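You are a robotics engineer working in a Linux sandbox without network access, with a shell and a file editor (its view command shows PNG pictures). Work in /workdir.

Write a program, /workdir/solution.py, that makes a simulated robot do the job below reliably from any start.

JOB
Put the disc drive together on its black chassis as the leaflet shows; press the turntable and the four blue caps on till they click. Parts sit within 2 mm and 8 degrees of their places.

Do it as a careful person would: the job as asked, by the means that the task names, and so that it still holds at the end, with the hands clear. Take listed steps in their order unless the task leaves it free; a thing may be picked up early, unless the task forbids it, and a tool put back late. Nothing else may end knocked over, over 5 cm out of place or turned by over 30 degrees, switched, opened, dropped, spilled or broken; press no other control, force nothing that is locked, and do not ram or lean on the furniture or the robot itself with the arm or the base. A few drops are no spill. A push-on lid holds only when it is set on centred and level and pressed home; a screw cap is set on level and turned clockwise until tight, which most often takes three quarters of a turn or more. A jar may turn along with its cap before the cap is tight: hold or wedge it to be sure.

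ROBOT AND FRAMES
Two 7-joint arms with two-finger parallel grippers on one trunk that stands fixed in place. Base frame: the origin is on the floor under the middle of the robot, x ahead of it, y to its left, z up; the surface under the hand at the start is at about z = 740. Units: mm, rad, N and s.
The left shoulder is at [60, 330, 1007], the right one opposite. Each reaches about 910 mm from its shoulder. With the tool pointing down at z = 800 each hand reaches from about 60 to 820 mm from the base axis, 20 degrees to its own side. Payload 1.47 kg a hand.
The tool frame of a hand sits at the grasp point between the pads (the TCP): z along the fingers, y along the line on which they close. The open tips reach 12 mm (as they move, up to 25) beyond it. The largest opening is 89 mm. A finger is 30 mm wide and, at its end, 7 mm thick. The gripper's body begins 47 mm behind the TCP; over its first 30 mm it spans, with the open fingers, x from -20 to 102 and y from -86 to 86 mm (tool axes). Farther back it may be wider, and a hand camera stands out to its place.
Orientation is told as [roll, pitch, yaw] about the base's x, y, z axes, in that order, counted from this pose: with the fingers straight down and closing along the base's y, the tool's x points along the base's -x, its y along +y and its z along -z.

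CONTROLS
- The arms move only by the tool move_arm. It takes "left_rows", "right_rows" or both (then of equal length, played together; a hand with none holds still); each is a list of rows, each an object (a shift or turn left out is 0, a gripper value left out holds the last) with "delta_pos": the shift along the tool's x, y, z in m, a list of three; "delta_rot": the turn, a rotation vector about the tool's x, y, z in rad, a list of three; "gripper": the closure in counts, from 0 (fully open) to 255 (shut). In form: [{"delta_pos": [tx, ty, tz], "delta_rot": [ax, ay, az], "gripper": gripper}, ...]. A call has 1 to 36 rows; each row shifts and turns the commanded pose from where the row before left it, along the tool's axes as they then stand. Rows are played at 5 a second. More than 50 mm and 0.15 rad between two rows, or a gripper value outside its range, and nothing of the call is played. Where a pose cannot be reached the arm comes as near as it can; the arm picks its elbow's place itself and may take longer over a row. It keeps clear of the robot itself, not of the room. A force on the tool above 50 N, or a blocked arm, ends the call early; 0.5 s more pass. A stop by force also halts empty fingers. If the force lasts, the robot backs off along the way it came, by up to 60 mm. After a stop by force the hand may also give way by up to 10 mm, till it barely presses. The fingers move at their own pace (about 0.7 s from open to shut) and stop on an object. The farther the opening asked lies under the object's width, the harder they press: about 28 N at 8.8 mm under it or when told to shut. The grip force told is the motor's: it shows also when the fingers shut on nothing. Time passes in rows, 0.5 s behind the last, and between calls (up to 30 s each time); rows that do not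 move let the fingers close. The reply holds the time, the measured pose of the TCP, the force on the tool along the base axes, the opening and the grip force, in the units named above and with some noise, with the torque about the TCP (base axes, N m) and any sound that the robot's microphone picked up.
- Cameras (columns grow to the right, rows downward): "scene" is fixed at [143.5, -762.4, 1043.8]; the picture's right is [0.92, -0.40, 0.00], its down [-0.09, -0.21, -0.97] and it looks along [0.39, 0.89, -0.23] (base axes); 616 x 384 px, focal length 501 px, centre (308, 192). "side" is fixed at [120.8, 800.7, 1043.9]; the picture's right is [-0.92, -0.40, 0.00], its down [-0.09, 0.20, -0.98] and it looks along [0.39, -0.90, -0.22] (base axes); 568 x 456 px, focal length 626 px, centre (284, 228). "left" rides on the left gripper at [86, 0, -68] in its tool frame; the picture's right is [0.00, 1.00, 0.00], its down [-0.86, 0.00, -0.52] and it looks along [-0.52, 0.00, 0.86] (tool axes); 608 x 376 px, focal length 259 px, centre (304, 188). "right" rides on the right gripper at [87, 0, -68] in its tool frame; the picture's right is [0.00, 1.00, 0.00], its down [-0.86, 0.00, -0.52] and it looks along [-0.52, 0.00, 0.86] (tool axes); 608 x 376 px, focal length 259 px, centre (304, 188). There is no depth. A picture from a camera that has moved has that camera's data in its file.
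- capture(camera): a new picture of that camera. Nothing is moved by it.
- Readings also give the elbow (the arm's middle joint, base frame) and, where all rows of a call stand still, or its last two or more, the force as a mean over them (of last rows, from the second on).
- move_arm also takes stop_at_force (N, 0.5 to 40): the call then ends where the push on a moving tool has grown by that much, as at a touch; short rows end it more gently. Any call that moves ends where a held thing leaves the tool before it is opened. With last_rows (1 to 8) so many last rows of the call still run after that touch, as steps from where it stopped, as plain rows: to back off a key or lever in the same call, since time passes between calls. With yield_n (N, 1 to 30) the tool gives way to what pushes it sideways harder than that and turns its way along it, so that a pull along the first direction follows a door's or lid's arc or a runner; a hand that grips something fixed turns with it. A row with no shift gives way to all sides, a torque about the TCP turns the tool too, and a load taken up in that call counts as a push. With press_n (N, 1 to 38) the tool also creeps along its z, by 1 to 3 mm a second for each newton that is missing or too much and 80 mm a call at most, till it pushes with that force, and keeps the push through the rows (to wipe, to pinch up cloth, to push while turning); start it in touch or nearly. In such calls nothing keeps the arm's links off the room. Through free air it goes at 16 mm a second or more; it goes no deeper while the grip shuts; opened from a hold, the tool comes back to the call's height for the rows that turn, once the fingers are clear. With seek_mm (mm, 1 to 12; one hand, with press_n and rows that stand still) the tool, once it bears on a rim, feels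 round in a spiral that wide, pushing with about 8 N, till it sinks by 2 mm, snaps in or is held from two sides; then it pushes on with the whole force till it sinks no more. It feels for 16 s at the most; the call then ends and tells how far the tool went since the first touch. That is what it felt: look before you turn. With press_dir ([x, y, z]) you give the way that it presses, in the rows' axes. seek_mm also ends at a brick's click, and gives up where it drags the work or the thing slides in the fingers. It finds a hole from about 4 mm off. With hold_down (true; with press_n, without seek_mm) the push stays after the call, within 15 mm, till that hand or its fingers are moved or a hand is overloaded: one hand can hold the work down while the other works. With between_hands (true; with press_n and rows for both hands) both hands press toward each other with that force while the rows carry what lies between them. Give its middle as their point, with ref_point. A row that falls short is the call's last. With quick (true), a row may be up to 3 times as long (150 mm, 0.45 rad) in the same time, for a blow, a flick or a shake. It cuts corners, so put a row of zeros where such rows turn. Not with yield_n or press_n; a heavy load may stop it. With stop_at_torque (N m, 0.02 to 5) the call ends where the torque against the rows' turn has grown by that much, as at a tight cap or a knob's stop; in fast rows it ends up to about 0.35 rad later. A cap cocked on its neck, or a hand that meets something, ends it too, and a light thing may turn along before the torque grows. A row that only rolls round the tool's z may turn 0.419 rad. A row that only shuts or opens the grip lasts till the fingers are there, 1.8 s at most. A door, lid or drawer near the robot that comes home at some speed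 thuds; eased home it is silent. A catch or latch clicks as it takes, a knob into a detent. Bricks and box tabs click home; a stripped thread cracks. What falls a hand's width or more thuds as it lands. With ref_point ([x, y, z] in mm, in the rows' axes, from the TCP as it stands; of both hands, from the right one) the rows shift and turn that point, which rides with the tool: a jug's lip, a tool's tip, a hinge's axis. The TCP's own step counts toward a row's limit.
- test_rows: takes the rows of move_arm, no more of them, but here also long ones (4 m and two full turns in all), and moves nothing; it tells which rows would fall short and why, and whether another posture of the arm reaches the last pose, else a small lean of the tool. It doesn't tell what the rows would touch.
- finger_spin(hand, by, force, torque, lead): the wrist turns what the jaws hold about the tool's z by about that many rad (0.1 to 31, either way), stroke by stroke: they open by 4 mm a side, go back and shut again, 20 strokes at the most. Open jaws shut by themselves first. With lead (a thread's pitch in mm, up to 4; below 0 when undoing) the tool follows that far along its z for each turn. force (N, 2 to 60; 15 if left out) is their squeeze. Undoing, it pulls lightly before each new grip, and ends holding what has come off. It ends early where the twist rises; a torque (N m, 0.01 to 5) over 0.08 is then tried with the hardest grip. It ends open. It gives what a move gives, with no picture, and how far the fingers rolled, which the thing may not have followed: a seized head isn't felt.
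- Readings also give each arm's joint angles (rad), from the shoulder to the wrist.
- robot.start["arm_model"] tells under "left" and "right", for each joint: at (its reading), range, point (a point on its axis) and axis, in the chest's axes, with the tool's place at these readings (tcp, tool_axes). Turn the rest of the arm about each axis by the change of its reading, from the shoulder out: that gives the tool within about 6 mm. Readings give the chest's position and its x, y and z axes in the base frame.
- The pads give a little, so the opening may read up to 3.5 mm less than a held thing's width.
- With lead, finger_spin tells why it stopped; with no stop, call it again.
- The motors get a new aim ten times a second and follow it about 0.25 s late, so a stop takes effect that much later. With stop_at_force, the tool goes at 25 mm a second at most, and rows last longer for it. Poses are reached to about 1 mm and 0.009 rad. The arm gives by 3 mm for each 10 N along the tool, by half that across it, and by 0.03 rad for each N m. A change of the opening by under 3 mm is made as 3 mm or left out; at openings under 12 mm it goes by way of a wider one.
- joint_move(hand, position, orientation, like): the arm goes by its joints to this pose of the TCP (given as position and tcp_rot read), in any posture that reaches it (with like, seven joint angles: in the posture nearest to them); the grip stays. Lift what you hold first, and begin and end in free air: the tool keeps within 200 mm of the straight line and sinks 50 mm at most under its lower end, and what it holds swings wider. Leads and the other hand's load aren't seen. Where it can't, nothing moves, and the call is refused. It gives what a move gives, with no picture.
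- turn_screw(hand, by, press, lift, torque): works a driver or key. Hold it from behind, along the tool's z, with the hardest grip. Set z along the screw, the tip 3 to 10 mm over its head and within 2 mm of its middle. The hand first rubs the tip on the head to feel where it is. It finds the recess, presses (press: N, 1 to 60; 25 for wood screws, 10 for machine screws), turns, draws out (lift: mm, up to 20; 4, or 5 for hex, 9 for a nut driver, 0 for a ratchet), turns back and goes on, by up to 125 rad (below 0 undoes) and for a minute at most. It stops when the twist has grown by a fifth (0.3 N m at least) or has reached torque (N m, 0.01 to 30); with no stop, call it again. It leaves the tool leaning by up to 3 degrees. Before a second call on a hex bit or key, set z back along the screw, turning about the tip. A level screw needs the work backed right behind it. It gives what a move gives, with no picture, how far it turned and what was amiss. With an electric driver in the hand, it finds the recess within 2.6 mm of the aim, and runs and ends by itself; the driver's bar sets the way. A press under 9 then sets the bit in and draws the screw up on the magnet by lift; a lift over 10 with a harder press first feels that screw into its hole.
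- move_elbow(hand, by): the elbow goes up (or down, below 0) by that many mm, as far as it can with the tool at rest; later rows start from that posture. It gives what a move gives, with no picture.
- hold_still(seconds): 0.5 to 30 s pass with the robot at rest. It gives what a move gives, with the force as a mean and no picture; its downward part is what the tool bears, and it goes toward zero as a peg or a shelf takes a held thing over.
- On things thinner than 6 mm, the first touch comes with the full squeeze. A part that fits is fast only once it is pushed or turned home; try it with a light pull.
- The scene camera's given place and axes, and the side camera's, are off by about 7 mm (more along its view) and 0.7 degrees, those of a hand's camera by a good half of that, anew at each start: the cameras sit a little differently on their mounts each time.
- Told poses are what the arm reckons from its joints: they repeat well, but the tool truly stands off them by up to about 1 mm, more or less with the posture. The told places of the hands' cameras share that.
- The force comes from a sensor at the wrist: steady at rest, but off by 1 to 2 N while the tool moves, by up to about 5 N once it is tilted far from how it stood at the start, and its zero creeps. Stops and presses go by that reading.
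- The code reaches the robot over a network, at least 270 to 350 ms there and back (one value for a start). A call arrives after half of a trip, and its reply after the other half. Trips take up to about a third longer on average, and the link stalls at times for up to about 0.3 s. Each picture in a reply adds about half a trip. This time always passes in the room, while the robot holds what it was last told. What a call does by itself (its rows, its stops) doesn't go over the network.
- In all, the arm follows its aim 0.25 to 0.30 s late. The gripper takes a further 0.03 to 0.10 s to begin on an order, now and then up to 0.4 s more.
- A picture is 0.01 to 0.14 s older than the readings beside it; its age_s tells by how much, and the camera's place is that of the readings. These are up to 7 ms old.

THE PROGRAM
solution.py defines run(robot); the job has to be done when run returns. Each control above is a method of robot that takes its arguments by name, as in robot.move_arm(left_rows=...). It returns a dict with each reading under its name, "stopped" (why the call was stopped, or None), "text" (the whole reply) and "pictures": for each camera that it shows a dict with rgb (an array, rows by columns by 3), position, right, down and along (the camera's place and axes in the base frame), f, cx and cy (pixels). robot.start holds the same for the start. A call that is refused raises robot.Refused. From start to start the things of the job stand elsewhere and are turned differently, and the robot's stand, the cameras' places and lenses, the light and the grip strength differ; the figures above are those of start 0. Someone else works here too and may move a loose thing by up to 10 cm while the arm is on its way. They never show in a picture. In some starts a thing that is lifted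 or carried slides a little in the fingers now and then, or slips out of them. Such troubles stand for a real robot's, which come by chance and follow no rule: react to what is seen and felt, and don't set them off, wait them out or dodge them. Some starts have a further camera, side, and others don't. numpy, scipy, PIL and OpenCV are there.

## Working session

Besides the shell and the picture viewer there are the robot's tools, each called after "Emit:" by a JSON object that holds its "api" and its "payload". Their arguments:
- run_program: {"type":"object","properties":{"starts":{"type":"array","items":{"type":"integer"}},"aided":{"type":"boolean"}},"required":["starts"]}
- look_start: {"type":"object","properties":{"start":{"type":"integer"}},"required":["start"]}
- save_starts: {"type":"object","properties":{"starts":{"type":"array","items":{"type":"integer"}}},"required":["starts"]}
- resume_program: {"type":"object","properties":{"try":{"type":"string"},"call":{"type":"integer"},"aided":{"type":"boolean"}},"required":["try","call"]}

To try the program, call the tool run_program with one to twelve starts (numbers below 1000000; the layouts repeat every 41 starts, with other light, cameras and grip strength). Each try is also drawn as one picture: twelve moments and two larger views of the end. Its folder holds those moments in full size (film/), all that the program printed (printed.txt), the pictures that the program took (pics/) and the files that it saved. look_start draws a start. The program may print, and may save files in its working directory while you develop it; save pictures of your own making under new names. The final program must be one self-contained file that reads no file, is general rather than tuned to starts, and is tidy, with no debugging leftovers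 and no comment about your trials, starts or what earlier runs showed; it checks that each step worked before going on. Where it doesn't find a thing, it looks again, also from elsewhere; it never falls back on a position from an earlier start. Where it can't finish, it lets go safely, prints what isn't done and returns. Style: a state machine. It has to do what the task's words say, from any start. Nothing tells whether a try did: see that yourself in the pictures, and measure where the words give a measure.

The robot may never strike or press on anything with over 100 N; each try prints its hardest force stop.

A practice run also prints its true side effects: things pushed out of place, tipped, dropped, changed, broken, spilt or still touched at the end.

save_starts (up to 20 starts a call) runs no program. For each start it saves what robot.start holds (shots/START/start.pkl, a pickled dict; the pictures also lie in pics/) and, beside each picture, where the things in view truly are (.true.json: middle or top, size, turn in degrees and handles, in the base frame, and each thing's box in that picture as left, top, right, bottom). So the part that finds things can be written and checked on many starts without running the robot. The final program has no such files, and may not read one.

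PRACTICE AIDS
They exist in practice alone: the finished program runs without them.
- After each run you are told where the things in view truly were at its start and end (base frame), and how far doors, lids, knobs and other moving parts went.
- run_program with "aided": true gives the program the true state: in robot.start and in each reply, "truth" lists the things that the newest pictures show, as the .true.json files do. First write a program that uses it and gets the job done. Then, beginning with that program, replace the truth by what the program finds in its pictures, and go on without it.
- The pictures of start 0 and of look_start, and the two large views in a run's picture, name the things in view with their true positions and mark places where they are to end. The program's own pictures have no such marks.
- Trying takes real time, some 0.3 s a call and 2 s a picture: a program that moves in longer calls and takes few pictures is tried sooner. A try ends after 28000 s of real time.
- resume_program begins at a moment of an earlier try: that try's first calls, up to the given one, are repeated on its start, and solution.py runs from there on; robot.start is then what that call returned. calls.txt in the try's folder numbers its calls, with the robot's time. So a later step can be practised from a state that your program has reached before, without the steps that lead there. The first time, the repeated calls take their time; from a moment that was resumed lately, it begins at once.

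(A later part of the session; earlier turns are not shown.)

View /tmp/a.png

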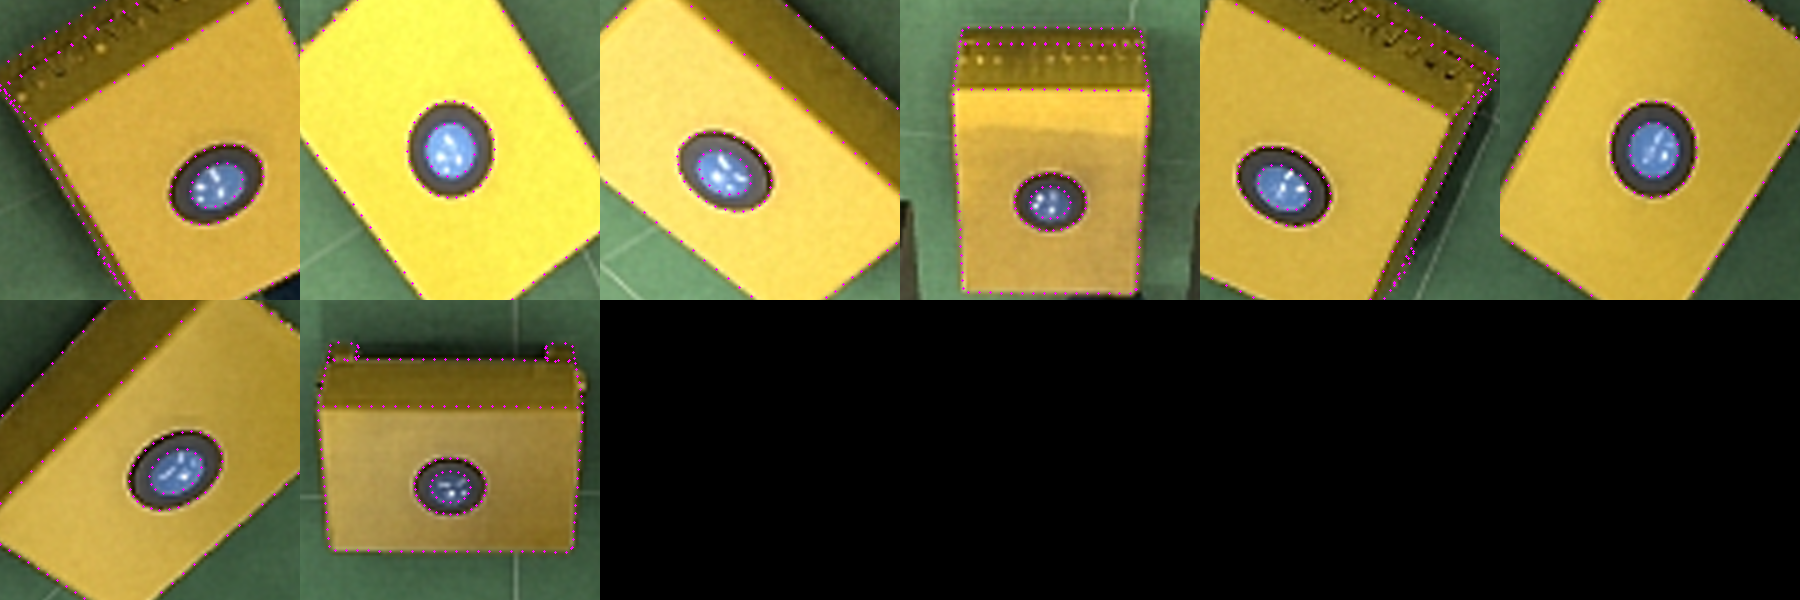

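```bash
cd /workdir; ls; wc -l src/* dev/*.py; cat src/a_head.py src/b_shapes.py
```

```text
dev
pics
runs
shots
solution.py
src
start0
   93 src/a_head.py
  113 src/b_shapes.py
  111 src/c_models.py
  201 src/d_vision.py
   29 src/e_find.py
  128 src/f_arm.py
  144 src/g_plan.py
  152 src/h_job.py
    9 dev/a1.py
   10 dev/a2.py
   27 dev/a3.py
    5 dev/build.py
   55 dev/hooks.py
   41 dev/lib.py
   21 dev/m1.py
   26 dev/m10.py
   20 dev/m11.py
   19 dev/m12.py
    6 dev/m13.py
   11 dev/m14.py
   31 dev/m15.py
   19 dev/m16.py
   13 dev/m17.py
   16 dev/m18.py
   26 dev/m2.py
   16 dev/m3.py
   10 dev/m4.py
    9 dev/m5.py
   22 dev/m6.py
   25 dev/m7.py
   10 dev/m8.py
    9 dev/m9.py
   81 dev/meas.py
   12 dev/mont.py
    9 dev/ortho.py
   23 dev/p1.py
   31 dev/x0.py
   28 dev/x_truth.py
 1611 total
"""Assembles the disc drive: a state machine over model-based hand-camera vision and guarded moves.

Lengths are in mm, angles in rad, forces in N. Poses are 4 x 4 matrices in the base frame.
"""
import itertools
from dataclasses import dataclass
from functools import cache

import cv2
import numpy as np
from scipy import ndimage
from scipy.spatial.transform import Rotation

# ---------------------------------------------------------------- poses

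X, Y, Z = np.eye(3)


def unit(v):
    return v / np.maximum(np.linalg.norm(v, axis=-1, keepdims=True), 1e-9)


def turn(vector):
    return Rotation.from_rotvec(vector).as_matrix()


def turn_vector(matrix):
    return Rotation.from_matrix(matrix).as_rotvec()


def pose(place=(0, 0, 0), axes=np.eye(3)):
    matrix = np.eye(4)
    matrix[:3, :3], matrix[:3, 3] = axes, place
    return matrix


def inverse(frame):
    return pose(-frame[:3, :3].T @ frame[:3, 3], frame[:3, :3].T)


def apply(frame, points):
    return np.asarray(points, float) @ frame[:3, :3].T + frame[:3, 3]


def shifted(frame, by):
    return pose(frame[:3, 3] + by, frame[:3, :3])


def nudged(frame, step):
    """The frame shifted by step[:3] and turned about its origin by step[3:], along the outer axes."""
    return pose(frame[:3, 3] + step[:3], turn(step[3:]) @ frame[:3, :3])


def difference(frame, origin):
    """The step that nudges origin onto frame."""
    return np.r_[frame[:3, 3] - origin[:3, 3], turn_vector(frame[:3, :3] @ origin[:3, :3].T)]


def spun(frame, angle):
    """The frame turned about its own z."""
    return frame @ pose(axes=turn(Z * angle))


def tilt_of(frame):
    return np.arccos(np.clip(frame[..., 2, 2], -1, 1))


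def heading(angle):
    return np.array([np.cos(angle), np.sin(angle), 0.0])


def bearing(vector):
    return np.arctan2(vector[..., 1], vector[..., 0])


def wrap(angle, period=2 * np.pi):
    return (angle + period / 2) % period - period / 2


def angle_between(a, b):
    return np.arccos(np.clip(unit(a) @ unit(b), -1, 1))


def tipped_to(axis):
    """The least turn that takes the vertical to this axis."""
    normal = np.cross(Z, axis)
    return turn((unit(normal) if np.linalg.norm(normal) > 1e-6 else X) * angle_between(Z, axis))


def tool_axes(yaw, lean=0.0):
    """Fingers down, turned by yaw; a lean above 0 points them away from the camera's side."""
    return turn(Z * yaw) @ turn(-Y * lean) @ np.diag([-1.0, 1.0, -1.0])

# ---------------------------------------------------------------- shapes

SPACING = 1.6
SKIN = 0.12


def along_line(start, end):
    """Evenly spread points on a line, and its direction at each."""
    start, end = np.array(start, float), np.array(end, float)
    count = int(np.clip(np.linalg.norm(end - start) / SPACING, 1, 40))
    share = (np.arange(count)[:, None] + 0.5) / count
    return start + share * (end - start), np.tile(unit(end - start), (count, 1))


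def joined(pieces):
    return tuple(np.concatenate(column) for column in zip(*pieces))


def lattice(*values):
    return np.stack(np.meshgrid(*values, indexing="ij"), -1).reshape(-1, len(values)).astype(float)


def slab(start, ray, low, high):
    """Where rays enter and leave the space between two bounds, as shares of their length."""
    ray = np.where(np.abs(ray) < 1e-9, 1e-9, ray)
    a, b = (low - start) / ray, (high - start) / ray
    return np.minimum(a, b), np.maximum(a, b)


class Marks:
    """Edges without a solid behind them: holes, grooves and printed lines."""

    def __init__(self, *curves):
        self.lines = joined(curves)
        self.low, self.high = self.lines[0].min(0), self.lines[0].max(0)

    def edges(self, eye):
        return self.lines


def circle(radius, height, at=(0, 0)):
    angles = np.linspace(0, 2 * np.pi, int(np.clip(radius * 6, 12, 48)), endpoint=False)
    outward = np.stack([np.cos(angles), np.sin(angles), 0 * angles], 1)
    return (*at, height) + radius * outward, np.cross(Z, outward)


class Cylinder:
    def __init__(self, radius, bottom, top, paint=(), at=(0, 0)):
        self.radius, self.paint, self.at = radius, paint, np.array([*at, 0.0])
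        self.low, self.high = self.at + (-radius, -radius, bottom), self.at + (radius, radius, top)
        self.rims = [circle(radius, bottom, at), circle(radius, top, at)]

    def edges(self, eye):
        offset = (eye - self.at)[:2]
        if np.linalg.norm(offset) < 1.3 * self.radius:
            return joined(self.rims)
        spread = np.arccos(self.radius / np.linalg.norm(offset))
        feet = [self.at + self.radius * heading(bearing(offset) + side * spread) for side in (-1, 1)]
        return joined(self.rims + [along_line(foot + Z * self.low[2], foot + Z * self.high[2]) for foot in feet])

    def entry(self, eye, points):
        """The share of the way from the eye to each point at which the solid begins (inf: missed)."""
        start, ray = eye - self.at, points - eye
        first, last = slab(start[2], ray[:, 2], self.low[2] + SKIN, self.high[2] - SKIN)
        a = np.maximum((ray[:, :2] ** 2).sum(1), 1e-9)
        b = ray[:, :2] @ start[:2]
        square = b * b - a * (start[:2] @ start[:2] - (self.radius - SKIN) ** 2)
        root = np.sqrt(np.maximum(square, 0))
        first, last = np.maximum(first, (-b - root) / a), np.minimum(last, (-b + root) / a)
        return np.where((square > 0) & (first < last) & (last > 0), first, np.inf)


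class Box:
    def __init__(self, length, width, bottom, top, paint=(), at=(0, 0)):
        self.low = np.array([at[0] - length / 2, at[1] - width / 2, bottom], float)
        self.high = np.array([at[0] + length / 2, at[1] + width / 2, top], float)
        self.paint = paint
        corners = lattice(*zip(self.low, self.high))
        self.lines = joined([along_line(corners[i], corners[i | bit])
                             for bit in (1, 2, 4) for i in range(8) if not i & bit])

    def edges(self, eye):
        return self.lines

    def entry(self, eye, points):
        first, last = slab(eye, points - eye, self.low + SKIN, self.high - SKIN)
        first, last = first.max(1), last.min(1)
        return np.where((first < last) & (last > 0), first, np.inf)


class Shape:
    """A thing built of upright cylinders, boxes and marks, in its own frame."""

    def __init__(self, *pieces):
        self.pieces = pieces
        self.solids = [piece for piece in pieces if not isinstance(piece, Marks)]
        self.low = np.min([piece.low for piece in pieces], 0)
        self.high = np.max([piece.high for piece in pieces], 0)
        self.middle = (self.low + self.high) / 2
        self.hull = joined([piece.edges(Z * 1e3) for piece in pieces])[0]

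    def entries(self, eye, points):
        return np.array([solid.entry(eye, points) for solid in self.solids]).reshape(len(self.solids), len(points))

    def hides(self, eye, points):
        return (self.entries(eye, points) < 1).any(0)

    def edges(self, eye):
        """The points of the edges and outlines that the eye sees, and their directions."""
        points, directions = joined([piece.edges(eye) for piece in self.pieces])
        seen = ~self.hides(eye, points)
        return points[seen], directions[seen]
```

```bash
cd /workdir; cat src/c_models.py src/d_vision.py
```

```text
# ---------------------------------------------------------------- the gripper and the kit

GREEN, WOOD, ORANGE, GOLD, BLUE, RED, LIGHT, DARK = range(8)
GREY = (LIGHT, DARK)
TABLE = 740.0
WIDEST, RELEASE = 88.8, 6.0


def tip_reach(opening):
    """How far the fingertips stand beyond the TCP."""
    return np.sqrt(55 ** 2 - (opening / 2 - 9.4) ** 2) - 30


def gripper_outline(opening):
    """Boxes that cover the fingers and their links in the hand camera's picture."""
    tip, half = tip_reach(opening), opening / 2
    boxes = ((31, -0.1, 8.3, 0, 60), (26, 3, 10, 14, 60), (38, 3, 24, 37, 80))
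    return Shape(*[Box(length, thickness, tip - far, tip - near, at=(0, side * (half + inner + thickness / 2)))
                   for side in (-1, 1) for length, inner, thickness, near, far in boxes])


def gripper_points(width):
    """Points on the gripper, from gripping this width to letting it go; those farther up have room to spare."""
    tip, half = tip_reach(width), width / 2
    across = half + np.array([0.5, 4, 7, 7 + RELEASE / 2])
    points = np.vstack([lattice(np.linspace(-15, 15, 11), across, [tip]),
                        lattice((-15, 15), across[::3], tip - np.arange(4, 37, 4)),
                        lattice((-12, 0, 12), [half + 15], [tip - 16]),
                        lattice((-20, 0, 20), [half + 24], [tip - 36]),
                        lattice((-22, 22), (0, 30, half + 50), [-42]),
                        lattice((-42, 42), (0, 30, 60), (-62, -100)),
                        lattice((68, 90, 110), (0, 22), (-44, -70, -95)),
                        lattice([-66], (0, 28), (-102, -135, -168)),
                        lattice((-52, 0, 52), (0, 52), (-190, -240, -290))])
    return np.vstack([points, points * (1, -1, 1)])


FINGER_LINES = (((15, 47.5, 10.2), (15, 51.3, 10.2)), ((15, 52.2, 10), (15, 52.2, -2)),
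                ((12, 45, 10.9), (-12, 45, 10.9)), ((-15, 44.8, 6), (-15, 44.8, -23)))
OPEN_FINGERS = Shape(Marks(*[along_line(*np.multiply(ends, (1, side, 1))) for side in (-1, 1) for ends in FINGER_LINES]))

POSTS = [(55, 41), (-55, 41), (-55, -41), (55, -41)]
BIG_RING, SMALL_RING, SLED_BED = (-33, 4), (-27.5, -30.8), (22, 4)
SMALL_PIN, LARGE_PIN = (-10.45, -33.15), (12.05, -29.15)

BOARD = Shape(Box(700, 310, -8, 0, (GREEN,)))
LEAFLET = Shape(Box(460, 320, -3, 3, at=(0, 160)))
LEAFLET_SLOPE = np.radians(61)
CHASSIS = Shape(Box(156, 126, 0, 4, GREY),
                *[Box(156, 3, 0, 11, GREY, (0, y)) for y in (-61.5, 61.5)],
                *[Box(3, 126, 0, 11, GREY, (x, 0)) for x in (-76.5, 76.5)],
                *[Cylinder(2, 3, 26, at=at) for at in POSTS])
DECK = Shape(Box(128, 98, 1.2, 1.5, GREY), Box(40, 4, 1, 17, at=(0, 45)),
             Cylinder(14.1, 1, 7.5, at=BIG_RING), Cylinder(9.9, 1, 7.4, at=SMALL_RING),
             *[Cylinder(radius, 1, top, at=at) for at in (SMALL_PIN, LARGE_PIN) for radius, top in ((4, 9), (1.4, 19))],
             *[Box(4, 7, 1, 11, (DARK,), (x, y)) for x in (-5, 49) for y in (-8, 16)],
             *[Box(52, 2.4, 7.8, 9.6, at=(22, y)) for y in (-8, 16)],
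             Marks(circle(12.7, 7.5, BIG_RING), circle(8.7, 7.4, SMALL_RING), *[circle(2.5, 1.5, at) for at in POSTS]))
DAMPER = Shape(Cylinder(7.5, 0, 12, (ORANGE,)), Marks(circle(2.4, 0), circle(2.4, 12)))
SPINDLE_MOTOR = Shape(Cylinder(12, 0, 14.3), Cylinder(4, 13, 16, (GOLD,)), Cylinder(1.4, 14, 24.5))
FEED_MOTOR = Shape(Cylinder(8, 0, 8.5, (GOLD,)), Cylinder(7.6, 8, 19, (GOLD,)))
SLED = Shape(Box(26, 36, 0, 16, (GOLD,)), Cylinder(4.6, 15, 17, (BLUE, DARK, LIGHT)))
SMALL_GEAR = Shape(Cylinder(8.7, 0, 5, (RED,)), Cylinder(5.5, 4, 13, (RED,)), Marks(circle(1.6, 0), circle(1.6, 13)))
LARGE_GEAR = Shape(Cylinder(12.2, 0, 5, (LIGHT,)), Cylinder(6, 4, 13, (LIGHT,)), Marks(circle(1.6, 0), circle(1.6, 13)))
TURNTABLE = Shape(Cylinder(15, 0, 5.8, GREY), Cylinder(7.5, 5, 11.7, (DARK,)), Marks(circle(10.5, 5.8), circle(1.6, 0)))
CAP = Shape(Cylinder(7, 0, 13, (BLUE,)), Marks(circle(2.3, 0), circle(7, 10.5)))


@dataclass(eq=False)
class Kind:
    """A kind of part. A hold is (yaw of the fingers, width, lowest and highest height to grip, length to grip)."""
    name: str
    shape: Shape
    tints: tuple
    holds: tuple
    sides: int = 0
    handle: tuple = (0, 0)
    reversible: bool = False


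DAMPERS = Kind("damper", DAMPER, (ORANGE,), ((0, 15, 0, 12, 0),), reversible=True)
DECKS = Kind("deck", DECK, GREY, ((0, 4, 1.5, 17, 40), (np.pi / 2, 40, 1.5, 17, 4)), sides=1, handle=(0, 45))
SPINDLE_MOTORS = Kind("spindle motor", SPINDLE_MOTOR, (*GREY, GOLD), ((0, 24, 0, 14, 0),))
FEED_MOTORS = Kind("feed motor", FEED_MOTOR, (GOLD,), ((0, 16, 0, 19, 0),))
SLEDS = Kind("sled", SLED, (GOLD,), ((np.pi / 2, 26, 0, 16, 36), (0, 36, 0, 16, 26)), sides=2)
SMALL_GEARS = Kind("small gear", SMALL_GEAR, (RED,), ((0, 11, 5, 13, 0),))
LARGE_GEARS = Kind("large gear", LARGE_GEAR, GREY, ((0, 12, 5, 13, 0),))
TURNTABLES = Kind("turntable", TURNTABLE, GREY, ((0, 15, 5.8, 11.7, 0), (0, 30, 0, 5.8, 0)))
CAPS = Kind("cap", CAP, (BLUE,), ((0, 14, 0, 13, 0),))


@dataclass(eq=False)
class Seat:
    """Where a part belongs: its place on a base, and how far above that it first meets what guides it."""
    kind: Kind
    base: Shape
    place: tuple
    mouth: float
    clicks: bool = False


SEATS = [*[Seat(DAMPERS, CHASSIS, (*at, 4), 23) for at in POSTS],
         Seat(DECKS, CHASSIS, (0, 0, 16), 11),
         Seat(SPINDLE_MOTORS, DECK, (*BIG_RING, 1.5), 6),
         Seat(FEED_MOTORS, DECK, (*SMALL_RING, 1.5), 6),
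         Seat(SLEDS, DECK, (*SLED_BED, 6), 5),
         Seat(SMALL_GEARS, DECK, (*SMALL_PIN, 9), 11),
         Seat(LARGE_GEARS, DECK, (*LARGE_PIN, 9), 11),
         Seat(TURNTABLES, SPINDLE_MOTOR, (0, 0, 17), 8, clicks=True),
         *[Seat(CAPS, CHASSIS, (*at, 17.5), 9.5, clicks=True) for at in POSTS]]

# ---------------------------------------------------------------- pictures and edge fitting

CAMERA_AXES = np.array([[0, 1, 0], [-0.856, 0, -0.517], [-0.517, 0, 0.856]]).T
MOUNT = pose((86.5, 0, -68), Rotation.from_matrix(CAMERA_AXES).as_matrix())
BOARD_COLOUR = np.array([89.0, 128.0, 96.0])
FAINT = 10.0


def chroma(rgb):
    logs = np.log(np.asarray(rgb, np.float32) + 6)
    return logs[..., 0] - logs[..., 1], logs[..., 2] - logs[..., 1]


def board_colour(picture):
    """How the green board looks to this camera."""
    rgb = np.asarray(picture["rgb"], np.float32)
    red, blue = chroma(rgb)
    green = (red < -0.2) & (blue < -0.05) & (rgb[..., 1] > 35)
    return np.median(rgb[green], 0) if green.mean() > 0.01 else BOARD_COLOUR


def tints_of(rgb):
    """The colour class of each pixel of a picture that is balanced on the board."""
    red, blue = chroma(rgb)
    return np.select([(blue > 0.2) & (red < -0.05), (red > 0.4) & (red + blue > 0.15), (blue < -0.55) & (red > 0.33),
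                      blue < -0.55, (red < -0.17) & (blue < -0.1), (red > 0.04) & (blue < -0.17), rgb[..., 1] > 88],
                     [BLUE, RED, ORANGE, GOLD, GREEN, WOOD, LIGHT], DARK).astype(np.uint8)


def camera_axes(picture):
    return Rotation.from_matrix(np.array([picture["right"], picture["down"], picture["along"]]).T).as_matrix()


class View:
    """A picture with the pose of its camera: a mount on the tool, or without an opening, in the room."""

    def __init__(self, picture, balance, tool, mount=np.eye(4), opening=None):
        self.tool, self.mount, self.opening = tool, mount, opening
        self.fingers = [] if opening is None else [(gripper_outline(opening), tool)]
        self.focal = picture["f"]
        self.middle = np.array([picture["cx"], picture["cy"]]) - 0.5
        self.rgb = cv2.GaussianBlur(np.asarray(picture["rgb"], np.float32), (0, 0), 0.6)
        self.rgb *= np.float32(BOARD_COLOUR / balance)
        self.size = np.array(self.rgb.shape[1::-1])
        self.tints = tints_of(self.rgb)
        across, down = (cv2.Sobel(self.rgb, cv2.CV_32F, *d, scale=1 / 8) for d in ((1, 0), (0, 1)))
        self.tensor = np.dstack([(a * b).sum(2) for a, b in ((across, across), (across, down), (down, down))])

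    @property
    def camera(self):
        return self.tool @ self.mount

    @property
    def eye(self):
        return self.camera[:3, 3]

    def project(self, points):
        local = apply(inverse(self.camera), points)
        return self.focal * local[..., :2] / np.maximum(local[..., 2:], 1.0) + self.middle

    def rays(self, pixels):
        flat = (np.asarray(pixels, float) - self.middle) / self.focal
        return np.concatenate([flat, np.ones_like(flat[..., :1])], -1) @ self.camera[:3, :3].T

    def on_level(self, pixels, height):
        rays = self.rays(pixels)
        return self.eye + rays * (height - self.eye[2]) / np.minimum(rays[..., 2:], -1e-3)

    def frames(self, points, border=3):
        pixels = self.project(points)
        return ((pixels > border) & (pixels < self.size - 1 - border)).all(-1)

    def shows(self, points, blockers=()):
        """Which points lie in the picture with neither the fingers nor a blocker in front of them."""
        seen = self.frames(points)
        for shape, frame in (*self.fingers, *blockers):
            into = inverse(frame)
            seen &= ~shape.hides(apply(into, self.eye), apply(into, points))
        return seen

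    def sample(self, image, pixels, interpolation=cv2.INTER_LINEAR):
        pixels = np.asarray(pixels, np.float32)
        return cv2.remap(image, pixels[..., 0], pixels[..., 1], interpolation, borderMode=cv2.BORDER_REPLICATE)

    def tints_at(self, points):
        columns, rows = np.clip(np.rint(self.project(points)), 0, self.size - 1).astype(int).T
        return self.tints[rows, columns]


class Outline:
    """Where a shape's edges fall in a view, and how they move when the shape does."""

    def __init__(self, view, shape, frame, blockers=(), own=False):
        self.view = view
        points, directions = shape.edges(apply(inverse(frame), view.eye))
        points, directions = apply(frame, points), directions @ frame[:3, :3].T
        tangents = view.project(points + 0.1 * directions) - view.project(points)
        keep = view.frames(points) if own else view.shows(points, blockers)
        keep &= np.linalg.norm(tangents, axis=1) > 0.01
        self.points = points[keep]
        self.pixels = view.project(self.points)
        self.tangents = unit(tangents[keep])
        self.normals = self.tangents[:, ::-1] * [-1, 1]
        self.flow = np.stack([view.project(self.points + 0.01 * axis) - self.pixels for axis in np.eye(3)], 2) * 100
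        self.push = np.einsum("ni,nij->nj", self.normals, self.flow)

    def __len__(self):
        return len(self.points)

    def slopes(self, pivot):
        """Pixels across each edge for a shift along, and a turn about, each axis through the pivot."""
        return np.hstack([self.push, np.cross(self.points - pivot, self.push)])

    def support(self, shifts):
        """For each shift of the shape, the summed evidence (0 to 1 a point) of edges that run its way."""
        if not len(self):
            return np.zeros(len(shifts))
        tensor = self.view.sample(self.view.tensor, self.pixels + np.einsum("nij,kj->kni", self.flow, shifts))
        across, along = (np.sqrt(np.maximum((tensor * np.stack([a * a, 2 * a * b, b * b], 1)).sum(2), 0))
                         for a, b in (self.normals.T, self.tangents.T))
        strength = np.maximum(across - along, 0)
        return (strength / (strength + FAINT)).sum(1)

    def gaps(self, reach):
        """The distance in pixels to the best edge within reach across each point, and its weight."""
        if not len(self):
            return np.zeros(0), np.zeros(0)
        steps = np.arange(-reach - 0.75, reach + 0.76, 0.25)
        line = self.pixels[:, None] + steps[:, None] * self.normals[:, None]
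        colours = sum(self.view.sample(self.view.rgb, line + side * self.tangents[:, None], cv2.INTER_CUBIC)
                      for side in (-1, 0, 1)) / 3
        slope, steps = np.linalg.norm(colours[:, 4:] - colours[:, :-4], axis=2), steps[3:-3]
        before, at, after = slope[:, :-2], slope[:, 1:-1], slope[:, 2:]
        strength = (at > before) * (at >= after) * at / (at + 1.5 * FAINT)
        best = np.arange(len(self)), (strength * np.exp(-(steps / reach) ** 2)).argmax(1)
        bend = np.minimum(before[best] - 2 * at[best] + after[best], -1e-6)
        gaps = steps[best[1]] + 0.25 * np.clip(0.5 * (before[best] - after[best]) / bend, -1, 1)
        return gaps, np.where(strength[best] > 0.15, strength[best], 0)


def robust_step(slopes, gaps, weights, reach, pull, spread):
    """The step that closes the gaps, outliers aside, and lies within about spread of pull."""
    step = np.zeros(len(spread))
    for _ in range(6):
        weighted = slopes.T * weights / (1 + ((gaps - slopes @ step) / (0.35 * reach)) ** 2)
        step = np.linalg.solve(weighted @ slopes + np.diag(spread ** -2.0), weighted @ gaps + pull / spread ** 2)
    return step


def slide(shape, frame, views, span, blockers=(), depth=0.0):
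    """The frame shifted, by up to span sideways and depth in height, to where its edges fit best."""
    sideways = np.linspace(-span, span, 2 * int(min(span / 0.5, 14)) + 1)
    heights = np.linspace(-depth, depth, 2 * int(min(depth / 0.8, 4)) + 1)
    shifts = lattice(sideways, sideways, heights)
    support = sum(Outline(view, shape, frame, blockers).support(shifts) for view in views)
    return shifted(frame, shifts[np.argmax(support)])


def refine(shape, frame, views, spread, blockers=(), prior=None, axes=np.eye(3), reaches=(2.5, 1.8, 1.3, 1.0)):
    """The frame that fits the edges best. spread is the doubt of the prior along and about the axes.
    Outlines may look a little swollen or shrunk, which says nothing about distance."""
    prior, basis = frame if prior is None else prior, np.kron(np.eye(2), axes)
    spread = np.r_[spread, 0.3 / np.linalg.norm(shape.high - shape.low)]
    for reach in reaches:
        outlines = [Outline(view, shape, frame, blockers) for view in views]
        middle = apply(frame, shape.middle)
        slopes = np.vstack([np.c_[o.slopes(middle) @ basis, (o.push * (o.points - middle)).sum(1)] for o in outlines])
        gaps, weights = joined([o.gaps(reach) for o in outlines])
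        centre = pose(shape.middle)
        pull = difference(prior @ centre, frame @ centre) @ basis
        step = robust_step(slopes, gaps, weights, reach, np.r_[pull, 0], spread)
        frame = nudged(frame @ centre, basis @ step[:6]) @ inverse(centre)
    return frame


def edge_score(shape, frame, views, blockers=()):
    """The mean evidence for the shape's visible edges, 0 to 1."""
    outlines = [Outline(view, shape, frame, blockers) for view in views]
    return sum(o.support(np.zeros((1, 3)))[0] for o in outlines) / (sum(map(len, outlines)) + 5)


def paint_score(kind, frame, views, blockers=()):
    """How well the colours in and around the part's outline agree with its paints, -1 to 1."""
    shape, into = kind.shape, inverse(frame)
    worth = np.array([[(tint in solid.paint) * 2 - 1 if solid.paint else 0 for tint in range(8)] for solid in shape.solids])
    agreed, counted = 0, 10
    for view in views:
        outline = view.project(apply(frame, shape.hull))
        low, high = np.maximum(outline.min(0) - 4, 0), np.minimum(outline.max(0) + 4, view.size - 1)
        step = max((high - low).max() / 24, 1)
        pixels = lattice(np.arange(low[0], high[0], step), np.arange(low[1], high[1], step))
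        points = view.eye + unit(view.rays(pixels)) * np.linalg.norm(apply(frame, shape.middle) - view.eye)
        entries = shape.entries(apply(into, view.eye), apply(into, points))
        inside = np.isfinite(entries.min(0))
        points[inside] = view.eye + (points[inside] - view.eye) * entries.min(0)[inside, None]
        tints = view.tints_at(points)
        marks = np.where(inside, worth[entries.argmin(0), tints], -1 * np.isin(tints, kind.tints))
        marks = marks[view.shows(points, blockers)]
        agreed, counted = agreed + marks.sum(), counted + np.abs(marks).sum()
    return agreed / counted
```

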